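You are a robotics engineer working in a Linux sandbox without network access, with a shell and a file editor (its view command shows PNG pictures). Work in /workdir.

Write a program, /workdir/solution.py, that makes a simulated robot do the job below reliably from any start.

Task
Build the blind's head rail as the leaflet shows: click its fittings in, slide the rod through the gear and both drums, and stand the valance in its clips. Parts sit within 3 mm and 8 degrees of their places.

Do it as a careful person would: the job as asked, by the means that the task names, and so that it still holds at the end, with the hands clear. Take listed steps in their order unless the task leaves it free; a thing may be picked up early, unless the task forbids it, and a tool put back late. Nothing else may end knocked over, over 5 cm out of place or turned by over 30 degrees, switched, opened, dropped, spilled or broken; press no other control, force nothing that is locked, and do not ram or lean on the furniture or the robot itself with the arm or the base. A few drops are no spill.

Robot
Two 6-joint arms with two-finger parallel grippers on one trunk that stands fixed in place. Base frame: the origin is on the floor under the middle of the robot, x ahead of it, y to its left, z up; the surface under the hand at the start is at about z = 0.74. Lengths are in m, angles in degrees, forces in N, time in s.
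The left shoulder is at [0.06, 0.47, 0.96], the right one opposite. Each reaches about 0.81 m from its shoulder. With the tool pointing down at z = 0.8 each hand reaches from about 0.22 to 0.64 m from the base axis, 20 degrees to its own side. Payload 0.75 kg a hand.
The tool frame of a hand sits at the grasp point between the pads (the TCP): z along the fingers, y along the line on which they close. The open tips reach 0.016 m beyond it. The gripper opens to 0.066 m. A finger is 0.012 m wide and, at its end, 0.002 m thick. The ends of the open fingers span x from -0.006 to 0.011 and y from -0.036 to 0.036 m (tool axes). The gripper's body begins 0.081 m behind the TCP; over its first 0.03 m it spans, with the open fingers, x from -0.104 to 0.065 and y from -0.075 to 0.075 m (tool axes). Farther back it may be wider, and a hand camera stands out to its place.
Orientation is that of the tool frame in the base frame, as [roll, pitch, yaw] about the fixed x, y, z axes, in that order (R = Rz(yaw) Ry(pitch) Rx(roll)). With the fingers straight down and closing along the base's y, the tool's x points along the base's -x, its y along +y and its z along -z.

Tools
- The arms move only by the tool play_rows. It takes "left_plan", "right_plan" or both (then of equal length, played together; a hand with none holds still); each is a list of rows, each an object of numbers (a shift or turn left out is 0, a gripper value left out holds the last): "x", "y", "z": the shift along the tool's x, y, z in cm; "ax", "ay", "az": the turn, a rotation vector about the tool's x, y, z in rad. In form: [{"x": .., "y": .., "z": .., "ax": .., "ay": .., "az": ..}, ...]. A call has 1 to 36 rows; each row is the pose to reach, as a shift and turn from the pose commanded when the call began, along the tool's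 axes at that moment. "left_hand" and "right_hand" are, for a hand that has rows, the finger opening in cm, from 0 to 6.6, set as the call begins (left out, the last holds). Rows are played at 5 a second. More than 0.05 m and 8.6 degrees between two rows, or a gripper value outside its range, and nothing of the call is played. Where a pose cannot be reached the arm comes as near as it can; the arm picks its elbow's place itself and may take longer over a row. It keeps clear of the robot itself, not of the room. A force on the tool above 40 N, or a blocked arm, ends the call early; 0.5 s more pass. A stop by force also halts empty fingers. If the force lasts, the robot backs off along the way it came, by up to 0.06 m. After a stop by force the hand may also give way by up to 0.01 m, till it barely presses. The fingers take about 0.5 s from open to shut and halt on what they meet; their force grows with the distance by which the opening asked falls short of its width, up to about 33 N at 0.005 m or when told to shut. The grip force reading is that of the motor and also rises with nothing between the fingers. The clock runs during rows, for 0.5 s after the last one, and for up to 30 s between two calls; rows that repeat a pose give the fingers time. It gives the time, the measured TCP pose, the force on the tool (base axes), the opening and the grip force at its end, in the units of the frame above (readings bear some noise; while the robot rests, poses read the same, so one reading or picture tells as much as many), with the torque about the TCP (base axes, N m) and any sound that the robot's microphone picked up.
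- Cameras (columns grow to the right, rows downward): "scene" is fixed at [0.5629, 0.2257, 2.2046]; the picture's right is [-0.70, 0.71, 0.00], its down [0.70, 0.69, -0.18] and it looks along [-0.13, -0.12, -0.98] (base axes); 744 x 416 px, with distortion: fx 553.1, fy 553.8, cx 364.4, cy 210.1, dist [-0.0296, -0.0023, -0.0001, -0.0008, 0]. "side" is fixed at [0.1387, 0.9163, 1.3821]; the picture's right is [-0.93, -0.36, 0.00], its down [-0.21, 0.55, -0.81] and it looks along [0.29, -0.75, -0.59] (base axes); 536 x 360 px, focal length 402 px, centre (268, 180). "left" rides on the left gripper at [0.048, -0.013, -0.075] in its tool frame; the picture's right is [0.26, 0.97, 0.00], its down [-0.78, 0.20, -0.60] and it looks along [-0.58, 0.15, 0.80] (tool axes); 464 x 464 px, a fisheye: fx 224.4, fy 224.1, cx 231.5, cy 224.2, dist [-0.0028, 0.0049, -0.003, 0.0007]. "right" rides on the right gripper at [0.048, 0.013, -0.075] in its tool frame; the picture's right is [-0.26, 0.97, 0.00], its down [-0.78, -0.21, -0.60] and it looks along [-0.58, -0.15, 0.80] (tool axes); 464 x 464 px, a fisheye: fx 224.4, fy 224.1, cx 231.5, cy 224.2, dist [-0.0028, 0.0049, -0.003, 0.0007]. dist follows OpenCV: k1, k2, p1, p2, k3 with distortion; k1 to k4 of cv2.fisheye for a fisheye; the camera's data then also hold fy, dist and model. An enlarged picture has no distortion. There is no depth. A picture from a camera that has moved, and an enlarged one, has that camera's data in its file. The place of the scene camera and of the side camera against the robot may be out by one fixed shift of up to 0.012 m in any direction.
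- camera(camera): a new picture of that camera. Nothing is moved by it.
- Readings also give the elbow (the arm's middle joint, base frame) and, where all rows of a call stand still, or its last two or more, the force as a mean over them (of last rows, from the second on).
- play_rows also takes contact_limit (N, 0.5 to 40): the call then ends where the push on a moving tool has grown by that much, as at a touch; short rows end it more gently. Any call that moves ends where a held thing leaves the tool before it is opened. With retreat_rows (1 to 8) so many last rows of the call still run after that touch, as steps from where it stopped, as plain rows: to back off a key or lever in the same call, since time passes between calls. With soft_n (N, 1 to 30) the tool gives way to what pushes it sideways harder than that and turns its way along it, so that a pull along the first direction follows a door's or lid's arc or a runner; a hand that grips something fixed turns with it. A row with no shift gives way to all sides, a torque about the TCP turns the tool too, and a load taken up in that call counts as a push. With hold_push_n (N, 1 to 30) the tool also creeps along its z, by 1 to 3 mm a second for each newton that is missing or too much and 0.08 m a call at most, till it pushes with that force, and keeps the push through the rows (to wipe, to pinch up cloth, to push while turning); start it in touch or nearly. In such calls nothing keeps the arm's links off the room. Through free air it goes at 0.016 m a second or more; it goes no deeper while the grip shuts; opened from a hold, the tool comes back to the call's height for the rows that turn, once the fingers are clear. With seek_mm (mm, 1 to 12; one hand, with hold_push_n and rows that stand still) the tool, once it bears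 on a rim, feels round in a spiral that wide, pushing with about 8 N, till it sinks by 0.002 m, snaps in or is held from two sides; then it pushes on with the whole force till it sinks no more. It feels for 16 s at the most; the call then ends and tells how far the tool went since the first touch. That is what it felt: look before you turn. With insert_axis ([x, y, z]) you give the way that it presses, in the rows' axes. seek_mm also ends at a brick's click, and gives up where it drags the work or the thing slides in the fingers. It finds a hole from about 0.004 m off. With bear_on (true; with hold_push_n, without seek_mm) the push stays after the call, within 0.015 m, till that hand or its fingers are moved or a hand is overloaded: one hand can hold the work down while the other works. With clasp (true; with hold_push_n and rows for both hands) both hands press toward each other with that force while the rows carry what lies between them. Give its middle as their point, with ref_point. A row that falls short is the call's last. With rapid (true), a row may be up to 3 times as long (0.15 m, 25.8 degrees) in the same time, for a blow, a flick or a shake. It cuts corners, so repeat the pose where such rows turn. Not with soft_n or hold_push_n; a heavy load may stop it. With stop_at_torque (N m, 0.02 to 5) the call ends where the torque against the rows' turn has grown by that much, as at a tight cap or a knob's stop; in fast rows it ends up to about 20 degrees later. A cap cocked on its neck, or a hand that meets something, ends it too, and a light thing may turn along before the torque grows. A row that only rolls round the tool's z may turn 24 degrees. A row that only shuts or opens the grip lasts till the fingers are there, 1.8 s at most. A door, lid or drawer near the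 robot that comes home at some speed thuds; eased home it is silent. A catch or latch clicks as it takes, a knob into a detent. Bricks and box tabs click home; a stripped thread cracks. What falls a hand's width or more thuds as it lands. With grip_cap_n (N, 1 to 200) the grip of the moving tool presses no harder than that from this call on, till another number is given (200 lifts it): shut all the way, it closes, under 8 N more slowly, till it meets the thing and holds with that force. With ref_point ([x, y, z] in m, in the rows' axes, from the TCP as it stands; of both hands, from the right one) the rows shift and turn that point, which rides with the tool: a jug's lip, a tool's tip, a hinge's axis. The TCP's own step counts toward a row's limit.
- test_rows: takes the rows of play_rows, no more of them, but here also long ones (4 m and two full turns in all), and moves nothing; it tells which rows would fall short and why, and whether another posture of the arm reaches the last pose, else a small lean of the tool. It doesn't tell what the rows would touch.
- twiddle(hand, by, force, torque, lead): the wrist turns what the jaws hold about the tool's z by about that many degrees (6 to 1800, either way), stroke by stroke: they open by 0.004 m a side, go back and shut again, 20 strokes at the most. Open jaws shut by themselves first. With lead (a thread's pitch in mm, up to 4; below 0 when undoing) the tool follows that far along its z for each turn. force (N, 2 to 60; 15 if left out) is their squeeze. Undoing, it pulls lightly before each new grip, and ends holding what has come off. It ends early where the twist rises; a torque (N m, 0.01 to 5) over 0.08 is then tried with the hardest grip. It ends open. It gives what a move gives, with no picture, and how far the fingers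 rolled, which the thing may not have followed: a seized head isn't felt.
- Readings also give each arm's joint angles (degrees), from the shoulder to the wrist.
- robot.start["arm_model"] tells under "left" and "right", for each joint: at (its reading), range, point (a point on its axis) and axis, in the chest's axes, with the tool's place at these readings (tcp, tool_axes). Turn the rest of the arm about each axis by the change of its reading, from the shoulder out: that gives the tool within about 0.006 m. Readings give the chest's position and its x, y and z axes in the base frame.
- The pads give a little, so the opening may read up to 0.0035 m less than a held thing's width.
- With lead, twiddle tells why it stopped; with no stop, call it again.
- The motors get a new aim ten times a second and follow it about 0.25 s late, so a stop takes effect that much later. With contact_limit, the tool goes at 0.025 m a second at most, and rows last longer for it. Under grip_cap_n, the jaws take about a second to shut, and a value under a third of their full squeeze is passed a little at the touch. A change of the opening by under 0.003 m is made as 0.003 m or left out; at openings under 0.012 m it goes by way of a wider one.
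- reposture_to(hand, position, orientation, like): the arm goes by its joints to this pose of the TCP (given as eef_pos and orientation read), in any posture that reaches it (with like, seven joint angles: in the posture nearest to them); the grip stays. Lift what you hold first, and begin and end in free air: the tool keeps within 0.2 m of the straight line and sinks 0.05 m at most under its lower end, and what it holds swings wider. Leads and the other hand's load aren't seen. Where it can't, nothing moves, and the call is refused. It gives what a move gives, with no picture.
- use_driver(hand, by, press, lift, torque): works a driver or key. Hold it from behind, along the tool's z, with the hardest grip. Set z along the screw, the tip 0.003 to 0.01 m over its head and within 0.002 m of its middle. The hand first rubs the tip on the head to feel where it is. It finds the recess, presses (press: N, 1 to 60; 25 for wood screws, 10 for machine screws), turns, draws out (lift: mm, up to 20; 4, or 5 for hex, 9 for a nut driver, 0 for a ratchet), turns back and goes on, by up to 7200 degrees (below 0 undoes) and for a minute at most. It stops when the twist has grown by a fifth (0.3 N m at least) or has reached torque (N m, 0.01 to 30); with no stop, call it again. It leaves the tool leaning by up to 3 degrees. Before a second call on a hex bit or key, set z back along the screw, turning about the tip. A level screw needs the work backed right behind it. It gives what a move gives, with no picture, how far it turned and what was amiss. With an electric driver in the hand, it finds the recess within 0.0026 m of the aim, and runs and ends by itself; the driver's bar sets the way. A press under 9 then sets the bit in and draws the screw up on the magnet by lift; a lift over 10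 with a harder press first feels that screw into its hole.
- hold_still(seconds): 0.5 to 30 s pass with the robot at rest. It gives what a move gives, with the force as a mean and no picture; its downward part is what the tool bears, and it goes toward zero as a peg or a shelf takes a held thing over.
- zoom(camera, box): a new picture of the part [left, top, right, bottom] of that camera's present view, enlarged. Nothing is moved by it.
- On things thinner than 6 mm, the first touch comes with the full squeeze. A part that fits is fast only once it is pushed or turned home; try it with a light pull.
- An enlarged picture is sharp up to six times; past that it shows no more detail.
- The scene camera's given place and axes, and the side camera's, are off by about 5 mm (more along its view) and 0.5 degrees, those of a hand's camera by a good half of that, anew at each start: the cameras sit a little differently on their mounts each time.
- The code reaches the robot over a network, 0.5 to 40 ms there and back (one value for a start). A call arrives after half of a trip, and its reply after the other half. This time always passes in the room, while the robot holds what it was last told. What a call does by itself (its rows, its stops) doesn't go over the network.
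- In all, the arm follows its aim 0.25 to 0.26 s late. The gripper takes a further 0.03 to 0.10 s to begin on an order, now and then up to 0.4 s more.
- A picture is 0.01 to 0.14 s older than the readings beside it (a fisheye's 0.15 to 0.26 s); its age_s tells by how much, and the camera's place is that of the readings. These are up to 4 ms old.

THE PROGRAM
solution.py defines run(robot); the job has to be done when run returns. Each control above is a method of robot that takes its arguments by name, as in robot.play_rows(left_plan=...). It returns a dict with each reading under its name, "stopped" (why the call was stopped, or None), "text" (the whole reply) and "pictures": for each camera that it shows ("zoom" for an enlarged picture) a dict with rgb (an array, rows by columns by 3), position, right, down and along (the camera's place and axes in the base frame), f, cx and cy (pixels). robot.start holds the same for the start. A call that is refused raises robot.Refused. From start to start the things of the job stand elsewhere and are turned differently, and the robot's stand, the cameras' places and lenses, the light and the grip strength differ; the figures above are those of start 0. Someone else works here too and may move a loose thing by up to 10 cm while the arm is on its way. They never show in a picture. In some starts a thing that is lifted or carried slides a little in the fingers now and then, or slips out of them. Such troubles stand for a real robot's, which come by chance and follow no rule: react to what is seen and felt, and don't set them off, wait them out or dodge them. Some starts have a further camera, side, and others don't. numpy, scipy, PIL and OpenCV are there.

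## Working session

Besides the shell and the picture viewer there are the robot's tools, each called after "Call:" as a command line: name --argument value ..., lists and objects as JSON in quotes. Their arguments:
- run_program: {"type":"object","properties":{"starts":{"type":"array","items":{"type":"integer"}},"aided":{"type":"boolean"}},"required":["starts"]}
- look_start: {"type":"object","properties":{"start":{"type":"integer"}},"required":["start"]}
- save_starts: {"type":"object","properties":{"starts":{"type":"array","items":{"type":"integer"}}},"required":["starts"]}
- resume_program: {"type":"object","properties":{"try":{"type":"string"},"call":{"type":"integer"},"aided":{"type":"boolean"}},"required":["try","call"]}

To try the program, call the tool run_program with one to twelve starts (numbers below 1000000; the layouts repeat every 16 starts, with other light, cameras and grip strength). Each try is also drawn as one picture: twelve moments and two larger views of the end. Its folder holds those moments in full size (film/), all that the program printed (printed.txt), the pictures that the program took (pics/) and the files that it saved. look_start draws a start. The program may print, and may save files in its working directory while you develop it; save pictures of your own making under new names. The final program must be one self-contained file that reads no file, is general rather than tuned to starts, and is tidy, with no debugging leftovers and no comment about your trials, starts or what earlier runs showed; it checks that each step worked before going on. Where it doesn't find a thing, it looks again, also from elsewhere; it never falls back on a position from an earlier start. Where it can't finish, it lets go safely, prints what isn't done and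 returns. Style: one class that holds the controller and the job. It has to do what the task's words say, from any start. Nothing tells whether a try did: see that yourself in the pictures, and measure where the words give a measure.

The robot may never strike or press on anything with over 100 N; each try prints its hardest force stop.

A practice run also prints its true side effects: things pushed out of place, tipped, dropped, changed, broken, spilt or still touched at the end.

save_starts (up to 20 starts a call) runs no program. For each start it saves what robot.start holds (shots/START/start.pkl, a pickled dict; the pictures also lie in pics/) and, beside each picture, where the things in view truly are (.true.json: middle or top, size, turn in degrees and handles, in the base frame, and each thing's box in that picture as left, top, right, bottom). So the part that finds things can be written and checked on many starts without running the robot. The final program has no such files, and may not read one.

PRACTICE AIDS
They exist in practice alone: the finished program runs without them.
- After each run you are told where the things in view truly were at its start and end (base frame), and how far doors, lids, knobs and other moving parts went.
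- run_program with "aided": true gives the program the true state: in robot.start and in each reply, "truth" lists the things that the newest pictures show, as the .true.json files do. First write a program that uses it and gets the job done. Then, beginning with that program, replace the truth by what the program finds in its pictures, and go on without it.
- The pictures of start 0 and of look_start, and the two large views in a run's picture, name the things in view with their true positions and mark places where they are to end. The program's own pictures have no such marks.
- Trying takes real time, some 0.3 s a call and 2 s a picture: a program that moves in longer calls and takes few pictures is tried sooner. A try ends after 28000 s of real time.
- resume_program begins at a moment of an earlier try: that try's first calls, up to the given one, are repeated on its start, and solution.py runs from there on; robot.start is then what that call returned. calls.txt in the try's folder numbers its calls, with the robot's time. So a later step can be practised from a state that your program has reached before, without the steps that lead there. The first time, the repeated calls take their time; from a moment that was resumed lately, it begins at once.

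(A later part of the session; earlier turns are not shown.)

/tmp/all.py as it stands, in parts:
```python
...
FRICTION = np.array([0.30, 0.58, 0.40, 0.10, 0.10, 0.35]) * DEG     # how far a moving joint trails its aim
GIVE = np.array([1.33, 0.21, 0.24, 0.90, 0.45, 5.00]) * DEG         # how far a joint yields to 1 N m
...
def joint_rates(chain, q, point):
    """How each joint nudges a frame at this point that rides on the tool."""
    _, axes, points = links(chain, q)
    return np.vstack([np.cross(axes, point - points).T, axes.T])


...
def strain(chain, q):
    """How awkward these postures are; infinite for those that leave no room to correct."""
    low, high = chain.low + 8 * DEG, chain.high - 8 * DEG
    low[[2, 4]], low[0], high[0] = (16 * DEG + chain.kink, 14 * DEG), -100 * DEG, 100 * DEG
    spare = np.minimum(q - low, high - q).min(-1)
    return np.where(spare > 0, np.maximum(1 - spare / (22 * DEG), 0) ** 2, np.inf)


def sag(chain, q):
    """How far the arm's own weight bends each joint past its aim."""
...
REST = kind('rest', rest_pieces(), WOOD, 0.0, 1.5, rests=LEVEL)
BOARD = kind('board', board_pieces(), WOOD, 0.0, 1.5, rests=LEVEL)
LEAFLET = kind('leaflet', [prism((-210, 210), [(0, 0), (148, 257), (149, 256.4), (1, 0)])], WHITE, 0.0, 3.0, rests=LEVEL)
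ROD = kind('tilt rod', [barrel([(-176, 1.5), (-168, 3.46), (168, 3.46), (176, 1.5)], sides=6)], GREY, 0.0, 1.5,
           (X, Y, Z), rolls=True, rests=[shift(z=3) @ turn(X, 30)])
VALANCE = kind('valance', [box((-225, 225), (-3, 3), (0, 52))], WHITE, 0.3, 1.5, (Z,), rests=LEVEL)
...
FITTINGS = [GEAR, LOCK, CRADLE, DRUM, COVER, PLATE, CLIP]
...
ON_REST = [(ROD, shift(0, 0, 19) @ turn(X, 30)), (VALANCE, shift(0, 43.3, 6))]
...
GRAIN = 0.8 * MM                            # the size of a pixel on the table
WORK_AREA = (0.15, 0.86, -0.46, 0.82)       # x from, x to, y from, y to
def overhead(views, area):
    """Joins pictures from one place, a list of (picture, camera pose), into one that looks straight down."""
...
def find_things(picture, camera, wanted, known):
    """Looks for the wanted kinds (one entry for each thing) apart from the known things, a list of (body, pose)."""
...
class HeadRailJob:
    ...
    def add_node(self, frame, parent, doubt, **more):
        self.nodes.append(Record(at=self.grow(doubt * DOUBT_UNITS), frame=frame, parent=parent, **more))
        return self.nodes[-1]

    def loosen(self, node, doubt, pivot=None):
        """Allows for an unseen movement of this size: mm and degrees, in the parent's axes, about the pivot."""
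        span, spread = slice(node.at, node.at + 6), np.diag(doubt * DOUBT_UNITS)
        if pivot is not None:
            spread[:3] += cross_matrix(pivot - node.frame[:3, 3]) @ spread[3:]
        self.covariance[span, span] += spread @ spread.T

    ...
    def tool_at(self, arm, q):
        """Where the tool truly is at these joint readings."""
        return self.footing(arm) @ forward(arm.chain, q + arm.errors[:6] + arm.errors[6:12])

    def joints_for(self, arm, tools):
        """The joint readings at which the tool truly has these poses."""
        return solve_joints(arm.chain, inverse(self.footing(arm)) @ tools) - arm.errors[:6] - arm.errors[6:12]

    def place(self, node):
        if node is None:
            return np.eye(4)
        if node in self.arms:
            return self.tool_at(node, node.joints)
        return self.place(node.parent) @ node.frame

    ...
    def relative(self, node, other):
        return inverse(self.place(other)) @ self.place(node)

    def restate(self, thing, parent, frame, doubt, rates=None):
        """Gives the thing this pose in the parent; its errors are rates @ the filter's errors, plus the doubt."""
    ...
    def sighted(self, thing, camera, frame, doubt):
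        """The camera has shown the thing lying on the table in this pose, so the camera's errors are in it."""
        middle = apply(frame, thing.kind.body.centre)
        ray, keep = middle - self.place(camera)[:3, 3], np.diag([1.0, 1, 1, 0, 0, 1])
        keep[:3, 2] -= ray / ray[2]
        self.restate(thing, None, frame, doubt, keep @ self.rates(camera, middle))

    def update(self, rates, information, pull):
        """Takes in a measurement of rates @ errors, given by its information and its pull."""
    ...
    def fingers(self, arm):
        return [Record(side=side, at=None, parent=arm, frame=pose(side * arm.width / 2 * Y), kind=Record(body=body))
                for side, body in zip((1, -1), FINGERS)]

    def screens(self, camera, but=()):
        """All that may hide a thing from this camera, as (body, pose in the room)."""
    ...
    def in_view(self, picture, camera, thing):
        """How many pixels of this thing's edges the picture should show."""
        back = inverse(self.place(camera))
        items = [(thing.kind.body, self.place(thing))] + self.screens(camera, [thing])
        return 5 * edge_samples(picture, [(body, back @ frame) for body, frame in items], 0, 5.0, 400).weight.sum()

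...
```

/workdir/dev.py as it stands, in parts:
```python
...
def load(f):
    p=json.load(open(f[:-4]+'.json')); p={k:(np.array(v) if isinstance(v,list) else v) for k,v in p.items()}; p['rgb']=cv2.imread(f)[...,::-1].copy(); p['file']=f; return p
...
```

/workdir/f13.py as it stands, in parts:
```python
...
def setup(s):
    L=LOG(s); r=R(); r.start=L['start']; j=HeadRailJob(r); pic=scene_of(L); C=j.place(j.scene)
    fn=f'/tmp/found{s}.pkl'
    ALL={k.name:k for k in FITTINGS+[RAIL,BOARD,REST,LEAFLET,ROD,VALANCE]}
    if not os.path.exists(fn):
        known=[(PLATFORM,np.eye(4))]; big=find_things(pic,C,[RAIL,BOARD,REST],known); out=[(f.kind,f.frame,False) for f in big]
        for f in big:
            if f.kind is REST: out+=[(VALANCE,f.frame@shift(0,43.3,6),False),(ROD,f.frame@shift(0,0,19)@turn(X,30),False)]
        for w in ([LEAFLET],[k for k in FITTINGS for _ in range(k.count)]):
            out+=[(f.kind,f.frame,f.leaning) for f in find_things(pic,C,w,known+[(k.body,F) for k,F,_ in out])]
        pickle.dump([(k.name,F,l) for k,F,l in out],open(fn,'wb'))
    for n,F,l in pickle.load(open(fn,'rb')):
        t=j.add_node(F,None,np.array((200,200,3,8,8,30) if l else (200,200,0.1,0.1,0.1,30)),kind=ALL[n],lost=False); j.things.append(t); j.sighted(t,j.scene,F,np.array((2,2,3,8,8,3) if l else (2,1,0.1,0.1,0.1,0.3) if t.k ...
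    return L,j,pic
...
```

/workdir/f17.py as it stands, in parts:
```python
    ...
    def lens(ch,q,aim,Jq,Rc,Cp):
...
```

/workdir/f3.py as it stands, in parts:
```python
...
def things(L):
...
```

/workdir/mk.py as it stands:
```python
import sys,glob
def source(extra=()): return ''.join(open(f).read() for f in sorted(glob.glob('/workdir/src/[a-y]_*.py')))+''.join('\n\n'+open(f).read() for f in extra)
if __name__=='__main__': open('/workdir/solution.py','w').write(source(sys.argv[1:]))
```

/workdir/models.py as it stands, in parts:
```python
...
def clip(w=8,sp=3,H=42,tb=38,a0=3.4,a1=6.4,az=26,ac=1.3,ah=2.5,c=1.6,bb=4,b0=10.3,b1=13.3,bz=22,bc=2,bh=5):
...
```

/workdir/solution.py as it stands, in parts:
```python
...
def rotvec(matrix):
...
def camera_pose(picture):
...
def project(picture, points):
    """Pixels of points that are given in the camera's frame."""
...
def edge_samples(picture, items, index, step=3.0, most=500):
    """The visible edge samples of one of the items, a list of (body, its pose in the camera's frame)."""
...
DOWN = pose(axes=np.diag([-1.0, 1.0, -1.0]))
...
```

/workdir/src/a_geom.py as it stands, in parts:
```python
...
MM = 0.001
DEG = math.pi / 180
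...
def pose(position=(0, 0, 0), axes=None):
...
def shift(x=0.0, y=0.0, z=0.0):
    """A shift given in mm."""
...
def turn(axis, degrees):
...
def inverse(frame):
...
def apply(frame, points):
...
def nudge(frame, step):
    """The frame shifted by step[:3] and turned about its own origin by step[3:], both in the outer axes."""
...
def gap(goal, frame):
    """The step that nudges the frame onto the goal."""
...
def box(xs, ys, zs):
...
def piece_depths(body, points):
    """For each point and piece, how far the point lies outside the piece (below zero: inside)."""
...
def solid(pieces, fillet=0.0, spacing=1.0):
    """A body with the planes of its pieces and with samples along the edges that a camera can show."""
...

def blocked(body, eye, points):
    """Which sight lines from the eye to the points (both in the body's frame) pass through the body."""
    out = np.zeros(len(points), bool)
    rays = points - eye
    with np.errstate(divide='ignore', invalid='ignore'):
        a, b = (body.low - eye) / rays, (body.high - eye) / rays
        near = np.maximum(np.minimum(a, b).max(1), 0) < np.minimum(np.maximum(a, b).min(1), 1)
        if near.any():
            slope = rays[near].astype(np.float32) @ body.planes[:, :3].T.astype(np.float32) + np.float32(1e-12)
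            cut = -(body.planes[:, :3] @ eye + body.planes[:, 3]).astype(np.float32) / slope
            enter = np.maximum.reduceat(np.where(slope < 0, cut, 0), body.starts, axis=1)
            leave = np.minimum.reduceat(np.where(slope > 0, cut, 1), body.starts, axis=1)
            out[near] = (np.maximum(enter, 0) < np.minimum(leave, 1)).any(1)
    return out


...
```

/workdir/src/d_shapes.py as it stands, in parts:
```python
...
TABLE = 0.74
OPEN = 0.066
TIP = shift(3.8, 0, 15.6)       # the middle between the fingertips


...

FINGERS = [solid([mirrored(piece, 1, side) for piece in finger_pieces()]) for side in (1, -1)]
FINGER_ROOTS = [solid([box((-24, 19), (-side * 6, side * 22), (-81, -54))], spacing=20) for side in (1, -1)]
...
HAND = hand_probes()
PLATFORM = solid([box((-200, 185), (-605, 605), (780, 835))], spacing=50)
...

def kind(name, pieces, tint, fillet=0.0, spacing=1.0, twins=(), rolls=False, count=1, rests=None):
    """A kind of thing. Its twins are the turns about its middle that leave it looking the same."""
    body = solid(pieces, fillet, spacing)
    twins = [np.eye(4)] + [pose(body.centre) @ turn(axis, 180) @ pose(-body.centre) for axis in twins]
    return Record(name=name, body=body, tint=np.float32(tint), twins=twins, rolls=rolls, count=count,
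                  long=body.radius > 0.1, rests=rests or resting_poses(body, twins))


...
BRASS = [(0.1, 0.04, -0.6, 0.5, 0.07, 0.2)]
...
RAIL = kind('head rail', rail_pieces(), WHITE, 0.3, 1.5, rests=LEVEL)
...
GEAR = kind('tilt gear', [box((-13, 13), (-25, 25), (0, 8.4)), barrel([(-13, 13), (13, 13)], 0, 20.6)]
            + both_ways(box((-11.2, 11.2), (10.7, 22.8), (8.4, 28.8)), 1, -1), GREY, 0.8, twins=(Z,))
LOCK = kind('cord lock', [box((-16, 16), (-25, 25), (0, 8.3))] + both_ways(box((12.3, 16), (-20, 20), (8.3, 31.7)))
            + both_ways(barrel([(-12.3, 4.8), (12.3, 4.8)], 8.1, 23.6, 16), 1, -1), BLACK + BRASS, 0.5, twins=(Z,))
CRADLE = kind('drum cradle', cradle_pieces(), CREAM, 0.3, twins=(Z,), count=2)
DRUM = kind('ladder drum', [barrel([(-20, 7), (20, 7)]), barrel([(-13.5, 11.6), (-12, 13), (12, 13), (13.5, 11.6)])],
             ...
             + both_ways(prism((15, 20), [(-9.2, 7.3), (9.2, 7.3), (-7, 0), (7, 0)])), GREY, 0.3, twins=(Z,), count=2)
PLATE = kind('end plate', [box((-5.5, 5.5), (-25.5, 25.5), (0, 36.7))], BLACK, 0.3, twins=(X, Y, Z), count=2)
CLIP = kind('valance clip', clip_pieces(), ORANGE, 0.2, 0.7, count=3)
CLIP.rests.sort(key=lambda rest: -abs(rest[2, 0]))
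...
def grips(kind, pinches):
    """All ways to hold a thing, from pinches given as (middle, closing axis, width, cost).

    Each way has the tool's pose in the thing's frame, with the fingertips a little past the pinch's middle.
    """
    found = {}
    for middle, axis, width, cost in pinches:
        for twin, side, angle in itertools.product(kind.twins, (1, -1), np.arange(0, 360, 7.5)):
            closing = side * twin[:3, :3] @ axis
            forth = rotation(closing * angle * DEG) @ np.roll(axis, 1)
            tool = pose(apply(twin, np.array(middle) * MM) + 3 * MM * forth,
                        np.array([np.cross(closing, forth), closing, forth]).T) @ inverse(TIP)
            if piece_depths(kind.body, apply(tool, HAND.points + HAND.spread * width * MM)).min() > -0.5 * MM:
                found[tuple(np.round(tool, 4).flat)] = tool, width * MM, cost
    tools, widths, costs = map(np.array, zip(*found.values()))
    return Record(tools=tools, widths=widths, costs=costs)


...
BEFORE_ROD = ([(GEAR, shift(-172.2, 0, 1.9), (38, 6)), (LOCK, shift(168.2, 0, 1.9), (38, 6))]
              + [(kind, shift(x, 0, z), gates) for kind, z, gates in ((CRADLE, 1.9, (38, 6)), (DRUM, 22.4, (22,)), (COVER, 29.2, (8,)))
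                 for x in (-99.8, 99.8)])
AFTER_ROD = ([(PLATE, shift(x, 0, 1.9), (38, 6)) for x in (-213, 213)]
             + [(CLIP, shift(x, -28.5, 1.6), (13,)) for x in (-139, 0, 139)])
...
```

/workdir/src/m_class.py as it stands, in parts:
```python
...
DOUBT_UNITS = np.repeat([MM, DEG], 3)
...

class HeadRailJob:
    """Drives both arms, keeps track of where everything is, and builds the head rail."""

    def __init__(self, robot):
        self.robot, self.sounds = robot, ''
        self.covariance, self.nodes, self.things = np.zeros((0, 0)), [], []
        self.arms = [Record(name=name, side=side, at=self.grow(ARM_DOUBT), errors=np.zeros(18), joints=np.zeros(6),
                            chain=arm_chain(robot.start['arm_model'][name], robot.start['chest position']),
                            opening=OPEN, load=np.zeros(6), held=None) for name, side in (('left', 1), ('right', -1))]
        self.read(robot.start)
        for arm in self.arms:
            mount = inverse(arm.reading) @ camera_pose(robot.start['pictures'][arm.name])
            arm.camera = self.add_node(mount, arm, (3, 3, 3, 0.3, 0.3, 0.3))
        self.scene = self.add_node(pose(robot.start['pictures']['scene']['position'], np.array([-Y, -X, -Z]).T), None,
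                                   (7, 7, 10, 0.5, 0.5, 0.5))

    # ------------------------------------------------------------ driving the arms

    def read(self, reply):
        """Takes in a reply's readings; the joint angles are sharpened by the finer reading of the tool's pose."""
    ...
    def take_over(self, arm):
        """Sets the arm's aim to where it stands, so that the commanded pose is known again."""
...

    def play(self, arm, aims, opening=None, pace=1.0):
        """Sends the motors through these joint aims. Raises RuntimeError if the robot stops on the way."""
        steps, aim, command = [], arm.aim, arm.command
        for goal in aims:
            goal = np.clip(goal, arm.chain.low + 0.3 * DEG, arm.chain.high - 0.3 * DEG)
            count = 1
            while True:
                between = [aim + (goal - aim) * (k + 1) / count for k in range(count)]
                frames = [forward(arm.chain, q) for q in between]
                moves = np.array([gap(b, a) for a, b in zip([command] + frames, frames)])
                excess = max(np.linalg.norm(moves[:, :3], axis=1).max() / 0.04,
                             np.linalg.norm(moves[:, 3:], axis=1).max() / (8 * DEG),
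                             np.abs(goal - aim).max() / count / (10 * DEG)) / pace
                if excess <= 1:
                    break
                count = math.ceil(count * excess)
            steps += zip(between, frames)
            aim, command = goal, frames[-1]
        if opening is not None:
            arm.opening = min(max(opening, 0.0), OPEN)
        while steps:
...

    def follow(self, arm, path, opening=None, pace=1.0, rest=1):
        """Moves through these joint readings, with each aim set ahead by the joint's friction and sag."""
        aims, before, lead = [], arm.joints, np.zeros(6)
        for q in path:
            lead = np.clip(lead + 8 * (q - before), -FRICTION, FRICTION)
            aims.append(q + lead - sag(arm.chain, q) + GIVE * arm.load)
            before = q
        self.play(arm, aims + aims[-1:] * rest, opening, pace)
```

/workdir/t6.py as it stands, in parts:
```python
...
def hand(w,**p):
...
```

```bash
cd /workdir && python3 - <<'E'
s=open('src/m_class.py').read()
old=s[s.index("    def follow("):]
new='''    def follow(self, arm, path, opening=None, rest=1):
        """Moves through these joint readings, with each aim set ahead by the joint's friction and sag."""
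        aims, before, lead = [], arm.joints, np.zeros(6)
        for q in path:
            lead = np.clip(lead + 8 * (q - before), -FRICTION, FRICTION)
            aims.append(q + lead - sag(arm.chain, q))
            before = q
        self.play(arm, aims + aims[-1:] * rest + [aims[-1] - lead], opening)

    def glide(self, arm, tool, step=12 * MM, opening=None):
        """Moves the tool straight to this pose, by this much in each row and gently at the end."""
        here = self.place(arm)
        way = gap(tool, here)
        count = math.ceil(max(np.linalg.norm(way[:3]) / step, np.linalg.norm(way[3:]) / (5 * DEG)))
        shares = [*(np.arange(1, count) / count), 1 - 0.3 / count, 1]
        self.follow(arm, self.joints_for(arm, np.array([nudge(here, way * share) for share in shares])), opening)

    def settle(self, arm, tool, within=0.4 * MM, point=None):
        """Trims the joints, in free air, until a point of the tool (the fingertips if none is given) is in place."""
        point, extra = TIP[:3, 3] if point is None else point, np.zeros((3, 6))
        for _ in range(5):
            here, goal = self.place(arm), self.joints_for(arm, tool)
            miss, start = goal - arm.joints, arm.joints
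            rates = joint_rates(arm.chain, start, apply(here, point)) * np.array([1, 1, 0.6, 0.05, 0.05, 0.05])[:, None]
            if np.linalg.norm(rates @ miss) < within:
                break
            sense = (np.sign(miss) * (np.abs(miss) * np.linalg.norm(rates, axis=0) > 0.4 * within)).astype(int)
            rest = np.where(sense, goal, start) - sag(arm.chain, goal)
            self.play(arm, [rest + sense * FRICTION + extra[sense, range(6)]] * 2 + [rest])
            extra[sense, range(6)] += 0.7 * (goal - arm.joints) * np.abs(sense)

    def set_fingers(self, arm, opening):
        self.play(arm, [arm.aim] * 3, opening)

    def bear_down(self, arm, force, point, rows=4):
        """Builds up this force (base axes) at a point, from where the arm stands, and lets it go again."""
        start = arm.joints - sag(arm.chain, arm.joints)
        torques = joint_rates(arm.chain, arm.joints, point)[:3].T @ force
        self.play(arm, [start + GIVE * torques * min(k / rows, 1) for k in range(1, rows + 3)])
        self.follow(arm, [arm.joints], rest=0)
'''
open('src/m_class.py','w').write(s.replace(old,new).replace("def play(self, arm, aims, opening=None, pace=1.0)","def play(self, arm, aims, opening=None)").replace("(10 * DEG)) / pace","(10 * DEG))").replace(", load=np.zeros(6)",""))
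s=open('src/a_geom.py').read()
s=s.replace('''def blocked(body''','''def clearance(points, obstacles, most=0.02):
    """How far each point lies from the obstacles, a list of (body, pose), up to a limit."""
    room, low, high = np.full(len(points), most), points.min(0), points.max(0)
    for body, frame in obstacles:
        centre = apply(frame, body.centre)
        if np.linalg.norm(centre - np.clip(centre, low, high)) < body.radius + most:
            local = (points - frame[:3, 3]) @ frame[:3, :3]
            near = ((local > body.low - most) & (local < body.high + most)).all(1)
            if near.any():
                room[near] = np.minimum(room[near], piece_depths(body, local[near]).min(1))
    return room


def blocked(body''')
open('src/a_geom.py','w').write(s)
s=open('src/d_shapes.py').read()
s=s.replace('''FINGERS = [solid(''','''def hand_points(tool, opening):
    return apply(tool, HAND.points + HAND.spread * opening)


def hand_room(tool, opening, obstacles):
    """How much room the hand has to spare in this pose."""
    points = hand_points(tool, opening)
    return (np.minimum(clearance(points, obstacles), points[:, 2] - TABLE + 1.5 * MM) - HAND.room).min()


FINGERS = [solid(''',1).replace("apply(tool, HAND.points + HAND.spread * width * MM)","hand_points(tool, width * MM)")
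s=s.replace("OPEN = 0.066\n","OPEN = 0.066\nCRUISE = TABLE + 0.075          # the height at which the hand and its load pass over the work\n")
open('src/d_shapes.py','w').write(s)
E
cat > src/p_plan.py <<'E'

    # ------------------------------------------------------------ planning

    def obstacles(self, but=()):
        return [(thing.kind.body, self.place(thing)) for thing in self.things
                if thing not in but and not thing.lost] + [(PLATFORM, np.eye(4))]

    def posture_cost(self, arm, tools):
        """What it costs to bring the tool to these poses from above."""
        lean = np.arccos(np.clip(-tools[..., 2, 2], -1, 1)) / (45 * DEG)
        return (np.maximum(*(strain(arm.chain, self.joints_for(arm, shift(z=up) @ tools)) for up in (0, 70)))
                + 0.6 * lean ** 2 + np.where(np.abs(tools[..., 2, 1]) < 0.36, 8 * tools[..., 2, 1] ** 2, np.inf))

    @staticmethod
    def opening_for(tool, width, obstacles, own, least):
        """The best opening with which to come down around a thing or to leave it, and what its tightness costs."""
        shut, best = hand_room(tool, width, obstacles), (np.inf, width)
        for slack in (16 * MM, 10 * MM, 6 * MM, 3.5 * MM):
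            opening = min(max(width + slack, 0.0125), OPEN)
            if shut > 0.3 * MM and slack >= least:
                room = min(shut, hand_room(tool, opening, obstacles))
                around = min(hand_room(shift(z=up) @ tool, opening, [own]) for up in (0, 8, 16))
                if min(room, around) > 0.3 * MM:
                    tight = (max(1 - room / (4 * MM), 0) ** 2 * 1.5 + max(1 - around / least, 0) ** 2)
                    best = min(best, (tight - slack, opening))
        return best

    def free_spots(self, thing, most=24):
        """Places on the table, among the things that lie on it, where there is room to put this one down."""
        others = self.obstacles([thing])
        feet = np.vstack([apply(frame, body.corners) for body, frame in others[:-1]] + [self.table_marks])
        edges = ConvexHull(feet[feet[:, 2] < TABLE + 0.01, :2]).equations
        grid = box(np.arange(*WORK_AREA[:2], 0.01), np.arange(*WORK_AREA[2:], 0.01), (TABLE + 0.003,))
        grid = grid[(grid[:, :2] @ edges[:, :2].T + edges[:, 2]).max(1) < -0.03]
        room = np.minimum(clearance(grid, others, 0.08), clearance(grid + 0.015 * Z, others, 0.08))
        room -= thing.kind.body.radius + 0.004
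        spots = []
        while len(spots) < most and room.max() > 0:
            spots.append(grid[np.argmax(room - 0.01 * np.linalg.norm(grid - self.place(self.rail)[:3, 3], axis=1) - (room <= 0))])
            room[np.linalg.norm(grid - spots[-1], axis=1) < 0.05] = -1
        return np.array(spots).reshape(-1, 3) * (1, 1, 0) + TABLE * Z

    def plan(self, thing, goals, detours=False):
        """The first leg of the cheapest way to bring the thing into one of these poses, or None.

        A way may put the thing down on the table, once or twice, to turn it over or to pass it to the other hand.
        A hold is an arm with a grip at a station, which is a pose of the thing; station 0 is where the thing is now.
        """
        kind, holder = thing.kind, thing.parent if thing.parent in self.arms else None
        tools, widths, costs = kind.grips.tools, kind.grips.widths, kind.grips.costs
        if holder:
            tools, widths, costs = np.vstack([tools, [inverse(thing.frame)]]), np.append(widths, holder.gripped), np.append(costs, 0)
        groups = [self.place(thing)[None], np.array(goals)]
        if detours:
            spots = self.free_spots(thing)
            groups += [np.array([pose(spot) @ turn(Z, yaw) @ rest for spot in spots for yaw in range(0, 360, 20)])
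                       for rest in kind.rests[:kind.steady] if len(spots)]
        stations, holds, first = np.vstack(groups), [], 0
        for number, frames in enumerate(groups):
            usable = np.arange(len(tools))
            if number != 1:
                usable = usable[[hand_room(frames[0] @ tool, width, []) > MM for tool, width in zip(tools, widths)]]
            for side, arm in enumerate(self.arms):
                cost = self.posture_cost(arm, frames[:, None] @ tools[usable]) + costs[usable] / 2
                at, grip = np.nonzero(np.isfinite(cost))
                holds.append(np.array([first + at, 2 * usable[grip] + side, cost[at, grip]]))
            first += len(frames)
        holds = np.hstack(holds)
        if holder:
            holds = np.column_stack([(0, 2 * len(tools) - 2 + self.arms.index(holder), 0), holds[:, holds[0] > 0]])
        at, grip, cost = holds[0].astype(int), holds[1].astype(int), holds[2]
        final, obstacles, openings = (at > 0) & (at <= len(goals)), self.obstacles([thing]), {0: None} if holder else {}

        def examine(k):
            frame, way = stations[at[k]], grip[k] // 2
            tight, openings[k] = self.opening_for(frame @ tools[way], widths[way], obstacles, (kind.body, frame),
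                                                  (3 if final[k] else 5) * MM)
            cost[k] += tight

        def cheapest(values, keys):
            return np.flatnonzero(keys)[np.argmin(values[keys])]

        for k in np.flatnonzero(at <= len(goals))[bool(holder):] if detours else ():
            examine(k)
        for _ in range(1500):
            taken, legs = np.where(at == 0, cost, np.inf), []
            for _ in range(3 if detours else 1):
                by_grip, by_station = np.full(2 * len(tools), np.inf), np.full(len(stations), np.inf)
                np.minimum.at(by_grip, grip, taken)
                put = by_grip[grip] + cost
                legs.append((taken, put))
                np.minimum.at(by_station, at, np.where(at > len(goals), put, np.inf))
                taken = by_station[at] + cost + 1.5
            totals = [put[final].min(initial=np.inf) for _, put in legs]
            if not np.isfinite(min(totals)):
                return None
            way, ends = [], final
            for taken, put in legs[np.argmin(totals)::-1]:
                way.insert(0, cheapest(put, ends))
                way.insert(0, cheapest(taken, grip == grip[way[0]]))
                ends = at == at[way[0]]
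            fresh = [k for k in way if k not in openings]
            if not fresh:
                pick, put = way[:2]
                return Record(arm=self.arms[grip[pick] % 2], grip=tools[grip[pick] // 2], width=widths[grip[pick] // 2],
                              opening=openings[pick], frame=stations[at[put]], release=openings[put], final=final[put],
                              cost=min(totals), legs=len(way) // 2)
            for k in set(fresh):
                examine(k)
        return None

    def next_leg(self, thing, goals):
        direct = self.plan(thing, goals)
        return direct if direct and direct.cost < 2.5 else self.plan(thing, goals, True)
E
python3 - <<'E'
s=open('/workdir/src/d_shapes.py').read()
s=s.replace("count=1, rests=None):","count=1, rests=None, steady=1):").replace("rolls=rolls, count=count,","rolls=rolls, count=count, steady=steady,")
s=s.replace("GREY, 0.8, twins=(Z,))","GREY, 0.8, twins=(Z,), steady=2)").replace("BLACK + BRASS, 0.5, twins=(Z,))","BLACK + BRASS, 0.5, twins=(Z,), steady=3)").replace("CREAM, 0.3, twins=(Z,), count=2)","CREAM, 0.3, twins=(Z,), count=2, steady=3)").replace("BLACK, 0.3, twins=(X, Y, Z), count=2)","BLACK, 0.3, twins=(X, Y, Z), count=2, steady=2)").replace("0.2, 0.7, count=3)","0.2, 0.7, count=3, steady=2)")
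s=s.replace('"""A kind of thing. Its twins are the turns about its middle that leave it looking the same."""','"""A kind of thing. Its twins are the turns about its middle that leave it looking the same; the first `steady` of\n    its rests are fit to put it down in."""')
open('/workdir/src/d_shapes.py','w').write(s)
E
cat > g1.py <<'E'
from f13 import *
def desc(j,t,p):
    if p is None: return 'NONE'
    T=j.place(t)@p.grip; U=p.frame@p.grip
    return f"{p.arm.name[0]}{p.legs}:{p.cost:.1f}(w{p.width/MM:.0f},{np.arccos(-T[2,2])/DEG:.0f}>{np.arccos(-U[2,2])/DEG:.0f})"
for s in map(int,sys.argv[1:]):
    L,j,pic=setup(s); j.rail=[t for t in j.things if t.kind is RAIL][0]
    j.table_marks=np.vstack([apply(j.place(t),t.kind.body.corners) for t in j.things]); txt=[]; t0=time.time()
    for kind,seat,gates in BEFORE_ROD+AFTER_ROD:
        G=j.place(j.rail)@seat; c=[t for t in j.things if t.kind is kind and t.parent is None]
        if not c: continue
        c.sort(key=lambda t:-j.place(t)[1,3]); t=c[0]
        goals=[G@turn(X,a) for a in (range(-15,16,5) if kind.rolls else [0])]
        p=j.next_leg(t,goals); txt.append(kind.name.split()[-1][:3]+' '+desc(j,t,p))
        j.restate(t,j.rail,seat,np.ones(6))
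    print(s,round(time.time()-t0),' '.join(txt),flush=True)
E
(python3 g1.py 16 17 18 19 20 21 22 23 > /tmp/a.txt 2>&1 & python3 g1.py 24 25 26 27 28 29 30 31 > /tmp/b.txt 2>&1; wait; cat /tmp/a.txt /tmp/b.txt)
```

```text
16 13 gea l2:3.0(w46,30>60) loc r1:0.7(w32,15>15) cra l1:0.4(w40,0>0) cra NONE dru l1:0.9(w26,0>0) dru r2:6.8(w26,8>7) cov r2:2.2(w10,0>0) cov r1:2.9(w10,30>30) pla r3:4.8(w51,0>0) pla r2:3.7(w51,30>60) cli l2:4.5(w9,7>0) cli NONE cli l2:4.7(w9,22>22)
17 8 gea l2:2.6(w46,45>45) loc r1:3.0(w32,50>53) cra l1:0.5(w40,0>0) cra l1:2.2(w40,22>23) dru l1:1.0(w26,7>8) dru r1:1.8(w26,8>8) cov r2:2.2(w10,0>0) cov r1:0.9(w10,7>8) pla r3:5.3(w51,15>15) pla r2:3.3(w51,30>60) cli l1:1.2(w9,44>38) cli l2:4.9(w13,15>15) cli NONE
18 10 gea NONE loc r2:2.9(w32,15>15) cra l1:0.2(w40,0>0) cra l1:0.7(w40,0>0) dru l1:1.0(w26,0>0) dru l1:1.3(w26,8>8) cov l1:0.5(w29,0>0) cov r2:2.7(w10,0>0) pla l3:4.5(w51,0>0) pla NONE cli l1:2.2(w9,45>45) cli l2:4.0(w9,8>0) cli NONE
19 9 gea l3:4.1(w46,0>0) loc r1:0.0(w32,8>8) cra l1:0.2(w40,0>0) cra l2:2.7(w40,15>15) dru l1:1.0(w26,7>8) dru l2:3.3(w26,5>7) cov r2:3.4(w29,8>7) cov r1:0.5(w10,7>8) pla r3:6.0(w51,15>15) pla r2:4.0(w51,30>60) cli l2:4.1(w9,0>0) cli NONE cli r1:1.5(w9,45>45)
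20 9 gea l2:2.8(w46,45>45) loc r1:3.6(w32,38>37) cra l1:0.3(w40,0>0) cra l1:2.3(w40,22>22) dru l1:0.9(w26,6>0) dru l1:4.0(w40,8>22) cov l1:1.3(w10,15>15) cov r2:3.5(w10,0>0) pla r2:3.4(w51,30>60) pla r3:5.5(w51,0>0) cli l2:4.0(w9,8>8) cli NONE cli l2:4.1(w9,7>8)
21 15 gea l3:4.3(w46,7>8) loc r2:1.7(w32,8>7) cra l1:0.4(w40,0>0) cra l1:0.2(w40,0>0) dru l1:0.9(w26,8>7) dru l1:1.3(w26,7>7) cov l1:0.6(w10,15>15) cov r2:2.2(w10,0>0) pla r3:4.8(w51,8>7) pla r2:3.4(w51,30>60) cli l2:4.2(w9,7>8) cli r2:3.3(w9,0>0) cli r2:4.1(w9,0>0)
22 7 gea l2:2.9(w46,30>60) loc r1:0.4(w32,15>15) cra l1:0.6(w40,0>0) cra l2:5.8(w40,37>38) dru l1:1.0(w26,8>7) dru l2:6.7(w26,7>8) cov l1:2.6(w29,22>22) cov r1:1.8(w10,15>15) pla r3:5.4(w51,0>0) pla r2:3.4(w51,30>60) cli NONE cli NONE cli NONE
23 9 gea l3:4.1(w46,0>0) loc l1:0.0(w32,8>7) cra l1:0.2(w40,0>0) cra l1:0.4(w40,0>0) dru l1:0.8(w26,0>0) cov r2:5.5(w29,45>45) cov l1:1.6(w29,15>15) pla r3:4.7(w51,7>7) pla r2:3.3(w51,30>60) cli l2:4.3(w9,15>15) cli l2:3.4(w9,0>0) cli r2:3.5(w9,0>0)
24 8 gea l2:2.7(w46,38>52) loc r1:0.3(w32,7>8) cra l1:0.5(w40,0>0) cra l1:1.5(w40,8>8) dru l1:0.8(w26,0>0) dru l1:1.7(w26,8>7) cov r2:2.3(w10,0>0) cov r1:2.2(w10,22>23) pla r3:4.8(w51,7>8) pla r2:3.2(w51,30>60) cli l1:1.8(w9,48>38) cli l2:6.3(w9,15>15) cli l2:5.2(w9,0>0)
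25 9 gea l2:2.7(w46,38>52) loc r1:0.2(w32,8>7) cra l1:0.4(w40,0>0) cra l1:1.5(w40,8>7) dru l1:0.8(w26,0>0) dru l1:1.9(w26,8>7) cov l1:0.5(w10,0>0) cov r1:1.4(w10,15>15) pla r3:5.0(w51,15>15) pla r2:3.5(w51,30>60) cli l2:5.4(w13,7>7) cli r2:4.2(w9,0>0) cli r1:2.7(w9,45>45)
26 10 gea l3:4.2(w46,0>0) loc l2:3.2(w32,22>23) cra l1:0.7(w40,0>0) cra l2:5.2(w40,15>15) dru l1:1.2(w26,7>8) dru l2:7.6(w26,0>0) cov r2:3.0(w10,0>0) cov r1:4.9(w29,38>37) pla r3:4.9(w51,7>8) pla r3:4.9(w51,0>0) cli NONE cli NONE cli l2:4.6(w9,8>8)
27 5 gea l2:2.9(w46,37>52) loc r1:0.5(w32,15>15) cra l1:0.8(w40,0>0) cra NONE dru l1:1.2(w26,8>8) dru NONE cov l1:1.3(w10,15>15) cov r1:2.0(w10,23>23) pla l2:3.8(w51,30>60) pla r2:4.2(w51,45>45) cli NONE cli NONE cli r1:1.7(w9,45>45)
28 8 gea l2:3.1(w46,45>45) loc NONE cra l1:0.2(w40,0>0) cra l1:1.2(w40,8>7) dru l1:1.4(w26,8>7) dru l1:1.6(w26,7>7) cov l1:1.4(w29,15>15) cov r2:3.1(w10,0>0) pla r3:5.6(w51,22>23) pla r3:5.0(w51,0>0) cli l1:2.4(w9,45>45) cli NONE cli r2:3.3(w9,0>0)
29 16 gea l2:3.0(w46,45>45) loc r2:2.8(w32,15>15) cra l1:0.3(w40,0>0) cra l1:0.9(w40,0>0) dru l1:0.8(w26,0>0) dru l2:3.6(w26,30>30) cov l1:0.3(w10,7>8) cov r2:2.9(w10,0>0) pla l3:4.7(w51,7>7) pla r3:5.7(w51,0>0) cli l1:2.2(w9,45>45) cli l2:5.1(w13,9>0) cli r1:2.6(w9,45>45)
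30 13 gea l2:2.6(w46,45>45) loc r2:2.3(w32,23>23) cra l1:0.5(w40,0>0) cra l1:1.3(w40,8>8) dru l1:2.1(w26,8>8) dru l1:1.6(w26,8>7) cov r2:2.1(w10,0>0) cov r1:1.4(w10,15>15) pla r2:3.8(w51,37>52) pla r3:4.6(w51,0>0) cli l2:4.9(w13,15>15) cli l2:5.2(w9,15>15) cli r1:1.7(w9,45>45)
31 11 gea l3:4.6(w46,0>0) cra l1:0.2(w40,0>0) cra l1:1.2(w40,7>8) dru l1:3.2(w40,15>0) dru l1:1.6(w26,8>7) cov r2:2.1(w10,0>0) cov r1:1.4(w10,15>15) pla r3:4.7(w51,0>0) pla r2:3.1(w51,30>60) cli l1:3.1(w9,45>45) cli l2:5.2(w9,7>7) cli l2:3.9(w9,15>15)
```

```bash
cd /workdir && cat > src/o_see.py <<'E'

    # ------------------------------------------------------------ looking

    def snap(self, camera, box=None):
        if box is None:
            return self.read(self.robot.camera(camera=camera))['pictures'][camera]
        return self.read(self.robot.zoom(camera=camera, box=[int(side) for side in box]))['pictures']['zoom']

    def scene_view(self, area):
        """The table from above, with this area of it taken in enlarged pictures."""
        whole = self.snap('scene')
        camera, size = camera_pose(whole), np.array(whole['rgb'].shape[1::-1])
        pixels = project(whole, apply(inverse(camera), box(np.arange(*area[:2], 0.01), np.arange(*area[2:], 0.01), (TABLE + 0.01,))))
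        pixels, pictures = pixels[((pixels > 0) & (pixels < size)).all(1)], [whole]
        tile = size * min(GRAIN * whole['f'] / (camera[2, 3] - TABLE), 1)

        def corners(values, k):
            count = math.ceil((np.ptp(values) + 6) / (tile[k] - 6))
            return np.clip(np.linspace(values.min() - 3, values.max() + 3 - tile[k], count), 0, size[k] - tile[k])

        for top in corners(pixels[:, 1], 1) if len(pixels) else ():
            for left in corners(pixels[np.abs(pixels[:, 1] - top - tile[1] / 2) <= tile[1] / 2 + 4, 0], 0):
                pictures.append(self.snap('scene', (left, top, left + tile[0], top + tile[1])))
        return overhead([(picture, camera_pose(picture)) for picture in pictures], WORK_AREA)

    def take_note(self, seen, camera):
        """Enters a sighting for one of the lost things of its kind."""
        thing = next(thing for thing in self.things if thing.kind is seen.kind and thing.lost)
        doubt = (2, 2, 3, 8, 8, 3) if seen.leaning else (2, 1, 0.1, 0.1, 0.1, 0.3) if seen.kind.long else (0.8, 0.8, 0.1, 0.1, 0.1, 2)
        self.sighted(thing, camera, seen.frame, doubt)
        thing.lost = False
        if seen.kind is REST:
            for kind, frame in ON_REST:
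                carried = self.thing_of(kind)
                self.restate(carried, None, seen.frame @ frame, (1.5, 1.5, 0.3, 0.1, 1, 0.4), self.rates(thing, seen.frame[:3, 3]))
                carried.lost = False

    def find_lost(self, view, camera):
        """Searches a view from above for all that is lost, the large things first."""
        for kinds in ([RAIL, BOARD, REST], [LEAFLET], FITTINGS):
            wanted = [thing.kind for thing in self.things if thing.lost and thing.kind in kinds]
            for seen in find_things(view, camera_pose(view), wanted, self.obstacles()) if wanted else ():
                seen.frame = self.place(camera) @ inverse(camera_pose(view)) @ seen.frame
                self.take_note(seen, camera)

    def survey(self):
        for arm in self.arms:
            self.park(arm)
        self.find_lost(self.scene_view((0.17, 0.78, -0.42, 0.8)), self.scene)

    def look(self, arm, things, middle=None, more=3):
        """Measures these things, and some around them, with the hand's camera; enlarged if a middle is given."""
        box = None
        if middle is not None:
            size = np.array(arm.lens['rgb'].shape[1::-1])
            corner = np.clip(project(arm.lens, apply(inverse(self.place(arm.camera)), middle)) - size / 4, 0, size / 2)
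            box = (*corner, *(corner + size / 2))
        picture = self.snap(arm.name, box)
        if not arm.held and arm.finger_views < 12:
            arm.finger_views += 1
            self.measure(picture, arm.camera, self.fingers(arm))
        others = [thing for thing in self.things if thing not in things and not thing.lost and thing.kind is not LEAFLET]
        shown = np.array([self.in_view(picture, arm.camera, thing) for thing in others])
        others = [others[k] for k in np.argsort(-shown)[:more] if shown[k] > 80]
        return self.measure(picture, arm.camera, things + others)[:len(things)]

    def calibrate(self, arm):
        """Looks at the work from several sides, which shows how far the arm is from its readings."""
        for along, reach, height, roll, pitch, spin in CALIBRATION_VIEWS:
            x, y, _ = apply(self.place(self.rail), (along * arm.side, 0, 0)) - arm.chain.shoulder
            facing = pose((*arm.chain.shoulder[:2], TABLE + height)) @ turn(Z, math.atan2(y, x) / DEG)
            tool = facing @ pose(min(reach, math.hypot(x, y)) * X) @ turn(Y, pitch) @ turn(X, roll) @ DOWN @ turn(Z, spin)
            self.go_to(arm, tool)
            self.look(arm, [], more=10)
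E
cat > src/q_moves.py <<'E'

    # ------------------------------------------------------------ moving about

    def moving_points(self, arm, tool):
        """Points on the hand and on what it holds, with the tool in this pose."""
        points = hand_points(tool, arm.width)
        if arm.held:
            body = arm.held.kind.body
            points = np.vstack([points, apply(tool @ arm.held.frame, np.vstack([body.corners, body.points[::12]]))])
        return points

    def raised(self, arm, tool):
        """This pose of the tool, lifted to the cruising height."""
        return pose(max(CRUISE - self.moving_points(arm, tool)[:, 2].min(), 0) * Z) @ tool

    def travel(self, arm, goal, opening=None):
        """Swings the arm to these joint readings, with the shoulder lifted wherever the way would be too low."""
        if self.moving_points(arm, self.place(arm))[:, 2].min() < CRUISE - 0.012:
            self.glide(arm, self.raised(arm, self.place(arm)))
        way, obstacles = goal - arm.joints, self.obstacles([arm.held])
        count = math.ceil(np.abs(way / (np.array([3.2, 3.2, 4, 6, 6, 6.5]) * DEG)).max()) + 2
        shares = np.cumsum(np.minimum(np.minimum(np.arange(count), np.arange(count)[::-1]) + 1, 3))
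        path, lifts = arm.joints + way * (shares / shares[-1])[:, None], np.zeros(count)

        def spare(q):
            points = self.moving_points(arm, self.tool_at(arm, q))
            return min(points[:, 2].min() - CRUISE + 0.005, clearance(points, obstacles, 0.03).min() - 0.02)

        least = min(spare(arm.joints), spare(goal), 0) - MM
        for k, q in enumerate(path[:-1]):
            while lifts[k] < 40 * DEG and spare(q - lifts[k] * np.eye(6)[1]) < least:
                lifts[k] += DEG
        path[:-1, 1] -= np.maximum(lifts - 1.5 * DEG * np.abs(np.arange(count) - np.arange(count)[:, None]), 0).max(1)[:-1]
        arm.parked = False
        self.follow(arm, path, opening, rest=2)

    def park(self, arm):
        if not arm.parked:
            self.travel(arm, np.array([75 * arm.side, -30, 115, 0, 95, 0]) * DEG, None if arm.held else OPEN)
            arm.parked = True

    def go_to(self, arm, tool, opening=None):
        """Brings the tool over this pose, at least at the cruising height, with the other arm out of the way."""
        self.park(self.arms[arm.side > 0])
        self.travel(arm, self.joints_for(arm, self.raised(arm, tool)), opening)

    # ------------------------------------------------------------ picking up and putting down

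    def middle_of(self, thing):
        return apply(self.place(thing), thing.kind.body.centre)

    def take_hold(self, arm, thing, grip, width):
        """Shuts the fingers on the thing, which then rides on the tool."""
        self.set_fingers(arm, 0)
        if not width - 4.5 * MM < arm.width < width + 2 * MM:
            raise RuntimeError(f'the fingers missed the {thing.kind.name}')
        self.restate(thing, arm, inverse(grip), np.zeros(6))
        self.loosen(thing, (1.5, 0.3, 1.5, 1, 4, 1), TIP[:3, 3])
        arm.held, arm.gripped = thing, width

    def pick(self, thing, leg):
        arm = leg.arm
        self.go_to(arm, self.place(thing) @ leg.grip, leg.opening)
        if not self.look(arm, [thing], self.middle_of(thing))[0]:
            raise RuntimeError(f'the {thing.kind.name} is not where it was')
        tool = self.place(thing) @ leg.grip
        over = apply(self.place(thing), thing.kind.body.corners)[:, 2].max() - hand_points(tool, leg.opening)[:, 2].min()
        self.glide(arm, pose((over + 0.004) * Z) @ tool)
        self.settle(arm, pose((over + 0.003) * Z) @ tool, 0.8 * MM)
        self.glide(arm, tool, 8 * MM)
        self.settle(arm, tool, 1.2 * MM)
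        self.take_hold(arm, thing, leg.grip, leg.width)
        self.glide(arm, self.raised(arm, self.place(arm)))
        if not self.look(arm, [thing], self.middle_of(thing), 0)[0]:
            raise RuntimeError(f'the {thing.kind.name} is not between the fingers')

    def let_go(self, arm, opening):
        self.set_fingers(arm, opening)
        arm.held = None

    def put_down(self, thing, leg):
        arm = leg.arm
        self.go_to(arm, leg.frame @ inverse(thing.frame))
        self.look(arm, [thing], self.middle_of(thing))
        tool = leg.frame @ inverse(thing.frame)
        self.glide(arm, shift(z=5) @ tool)
        self.settle(arm, shift(z=4) @ tool, MM)
        self.glide(arm, shift(z=-1) @ tool, 3 * MM)
        self.let_go(arm, leg.release)
        self.sighted(thing, arm.camera, leg.frame, (1.5, 1.5, 0.1, 0.1, 0.1, 3))
        self.glide(arm, self.raised(arm, self.place(arm)))
E
cat > src/r_job.py <<'E'

    # ------------------------------------------------------------ the leaflet's steps

    def thing_of(self, kind):
        return next(thing for thing in self.things if thing.kind is kind)

    def prepare(self):
        for arm in self.arms:
            self.take_over(arm)
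        self.survey()
        self.table_marks = np.vstack([apply(frame, body.corners) for body, frame in self.obstacles()[:-1]])
        for arm in self.arms:
            self.calibrate(arm)

    def seats(self, kind, seat):
        """The poses in the room that count as this seat."""
        return [self.place(self.rail) @ seat @ turn(X, roll) for roll in (range(-15, 16, 5) if kind.rolls else [0])]

    def insert(self, thing, leg, gates):
        arm, seat = leg.arm, inverse(self.place(self.rail)) @ leg.frame

        def goal(height):
            return shift(z=height) @ self.place(self.rail) @ seat @ inverse(thing.frame)

        self.go_to(arm, goal(0))
        self.look(arm, [thing, self.rail])
        for gate in gates:
            self.glide(arm, goal(gate + 5), 8 * MM)
            self.look(arm, [thing, self.rail], self.middle_of(thing) - 0.015 * Z)
            self.settle(arm, goal(gate + 4), point=thing.frame[:3, 3])
        self.glide(arm, goal(0), 4 * MM)
        self.sounds = ''
        for force in (10, 20, 30):
            self.bear_down(arm, -force * Z, self.middle_of(thing))
            if 'click' in self.sounds:
                break
        self.let_go(arm, leg.release)
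        self.loosen(self.rail, (0.5, 0.5, 0, 0, 0, 0.15))
        self.restate(thing, self.rail, seat, (1, 1, 1.5, 2, 2, 2))
        self.glide(arm, self.raised(arm, self.place(arm)), 8 * MM)
        self.look(arm, [thing, self.rail], self.middle_of(thing))

    def fit_part(self, kind, seat, gates):
        loose = [thing for thing in self.things if thing.kind is kind and thing.parent is None and not thing.lost]
        legs = [self.next_leg(thing, self.seats(kind, seat)) for thing in loose]
        thing, leg = min(((thing, leg) for thing, leg in zip(loose, legs) if leg), key=lambda one: one[1].cost)
        for _ in range(5):
            self.pick(thing, leg)
            leg = self.next_leg(thing, self.seats(kind, seat))
            if leg.final:
                return self.insert(thing, leg, gates)
            self.put_down(thing, leg)
            leg = self.next_leg(thing, self.seats(kind, seat))
E
python3 - <<'E'
s=open('/workdir/src/m_class.py').read()
s=s.replace("opening=OPEN, held=None) for name","opening=OPEN, held=None, parked=False, finger_views=0, lens=robot.start['pictures'][name])\n                     for name")
s=s.replace("self.covariance, self.nodes, self.things = np.zeros((0, 0)), [], []","self.covariance, self.nodes = np.zeros((0, 0)), []")
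s=s.replace('''                                   (7, 7, 10, 0.5, 0.5, 0.5))
''','''                                   (7, 7, 10, 0.5, 0.5, 0.5))
        self.things = [self.add_node(np.eye(4), None, np.zeros(6), kind=kind, lost=True)
                       for kind in [RAIL, BOARD, REST, LEAFLET, ROD, VALANCE, *FITTINGS] for _ in range(kind.count)]
        self.rail = self.thing_of(RAIL)
''')
s=s.replace("\n\n\nclass HeadRailJob",'''
# A view is: metres along the rail, reach, height, and the hand's roll, pitch and spin.
CALIBRATION_VIEWS = [(-0.2, 0.42, 0.24, 0, 0, 0), (0, 0.52, 0.19, -20, -15, -130), (-0.1, 0.36, 0.17, 20, -25, -40),
                     (-0.25, 0.5, 0.16, 15, 10, 60), (-0.05, 0.45, 0.18, -15, -20, 150)]


class HeadRailJob''')
open('/workdir/src/m_class.py','w').write(s)
s=open('/workdir/f13.py').read()
s=s.replace("j=HeadRailJob(r);","j=HeadRailJob(r); j.things=[];")
open('/workdir/f13.py','w').write(s)
E
cat > dbg.py <<'E'
import pickle,time,traceback,os,io
np.set_printoptions(precision=1,suppress=True,linewidth=200)
KN={k.name:k for k in FITTINGS+[RAIL,BOARD,REST,LEAFLET,ROD,VALANCE]}
class Proxy:
    def __init__(s,robot): s.r=robot; s.n=0; s.start=robot.start; s.Refused=robot.Refused; s.t=0; s.f=open('calls.log','w'); s.truth=None
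    def __getattr__(s,name):
        def call(**k):
            r=getattr(s.r,name)(**k); s.n+=1; s.t=r.get('time',s.t); s.truth=r.get('truth',s.truth)
            s.f.write(f'--- {s.n} {name}\n'+r['text']+'\n'); s.f.flush(); return r
        return call
def short(t): return t.kind.name.split()[-1][:4] if hasattr(t.kind,'name') else 'fing'
class J(HeadRailJob):
    save_pics=True
    def log(s,*a): s.lf.write(f'{s.robot.t:6.1f} c{s.robot.n} '+' '.join(str(x) for x in a)+'\n'); s.lf.flush()
    def __init__(s,robot):
        s.lf=open('log.txt','w'); s.npic=0; os.makedirs('ov',exist_ok=True); super().__init__(Proxy(robot))
    def read(s,reply):
        before=s.sounds; r=super().read(reply)
        if s.sounds!=before: s.log('SOUND',s.sounds[len(before):])
        if reply.get('stopped'): s.log('STOP',reply['stopped'])
        return r
    def measure(s,picture,camera,things,*a,**k):
        before=[s.relative(t,camera) for t in things]; g=super().measure(picture,camera,things,*a,**k)
        if things and things[0].at is None: return g
        s.npic+=1; C=s.place(camera)
        s.log(f'  look{s.npic}',' '.join(f'{short(t)}{getattr(t,"found",0)*100:.0f}'+(f'{C[:3,:3]@gap(s.relative(t,camera),b)[:3]/MM}' if k<2 else '') for k,(t,b) in enumerate(zip(things,before))))
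        if s.save_pics:
            items=[(t.kind.body,s.relative(t,camera)) for t in things]+[(b,inverse(C)@f) for b,f in s.screens(camera,things)]
            im=(255*(np.clip(picture['rgb'][...,::-1],0,255)/255.)**0.75).astype(np.uint8); im=cv2.resize(im,None,fx=2,fy=2,interpolation=cv2.INTER_CUBIC)
            for k in range(len(things)):
                e=edge_samples(picture,items,k,4,1500)
                for u,v in (project(picture,apply(items[k][1],e.points))+0.5)*2-0.5: cv2.circle(im,(int(u*16),int(v*16)),14,[(0,255,0),(0,0,255),(255,0,255),(0,255,255),(255,255,0)][k%5],-1,cv2.LINE_AA,4)
            cv2.imwrite(f'ov/{s.npic:03d}.jpg',im)
        return g
    def err(s,arm,tool): return gap(s.place(arm)@TIP,tool@TIP)/DOUBT_UNITS
    def settle(s,arm,tool,*a,**k):
        n=s.robot.n; e=s.err(arm,tool); super().settle(arm,tool,*a,**k); s.log('  settle',s.robot.n-n,e[:3],'->',s.err(arm,tool))
    def glide(s,arm,tool,*a,**k):
        super().glide(arm,tool,*a,**k)
        if s.place(arm)[2,3]<0.8: s.log('  glide',s.err(arm,tool),'F',arm.force)
    def set_fingers(s,arm,o): super().set_fingers(arm,o); s.log(f'  fingers {o/MM:.1f} -> {arm.width/MM:.1f}')
    def bear_down(s,arm,force,*a,**k):
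        T=s.place(arm); r=super().bear_down(arm,force,*a,**k); s.log('  bear',force,s.err(arm,T),'F',arm.force); return r
    def pick(s,thing,leg):
        s.log('PICK',short(thing),leg.arm.name,f'w{leg.width/MM:.0f} o{leg.opening/MM:.0f} legs{leg.legs} cost{leg.cost:.1f}',s.place(thing)[:3,3]/MM,'z',(s.place(thing)@leg.grip)[:3,2]*10); super().pick(thing,leg)
        s.log('  in hand',gap(leg.grip@thing.frame,np.eye(4))/DOUBT_UNITS)
    def put_down(s,thing,leg): s.log('PUT',short(thing),leg.frame[:3,3]/MM); super().put_down(thing,leg)
    def insert(s,thing,leg,gates):
        s.log('INSERT',short(thing),f'release{leg.release/MM:.0f}','z',(leg.frame@inverse(thing.frame))[:3,2]*10); r=super().insert(thing,leg,gates); s.log('  seated',thing.frame[:3,3]/MM,rotvec(thing.frame[:3,:3])/DEG); return r
    def checkpoint(s,name):
        class P(pickle.Pickler):
            def persistent_id(p,o): return o.name if isinstance(o,Record) and any(o is k for k in KN.values()) else None
        with open(f'ck_{name}.pkl','wb') as f: P(f).dump({k:v for k,v in s.__dict__.items() if k not in('robot','lf')})
        s.log('CHECKPOINT',name)
    def restore(s,fn):
        class U(pickle.Unpickler):
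            def persistent_load(p,n): return KN[n]
        s.__dict__.update(U(open(fn,'rb')).load())
E
cat > x6.py <<'E'
def run(robot):
    j=J(robot); t0=time.time()
    try:
        j.prepare(); j.checkpoint('prep')
        for k,step in enumerate(BEFORE_ROD[:3]): j.fit_part(*step); j.checkpoint(f's{k}')
    except Exception: j.log(traceback.format_exc())
    j.log('real',time.time()-t0)
E
python3 mk.py dbg.py x6.py && python3 -c "import ast;ast.parse(open('solution.py').read())"
```

```text
(no output)
```

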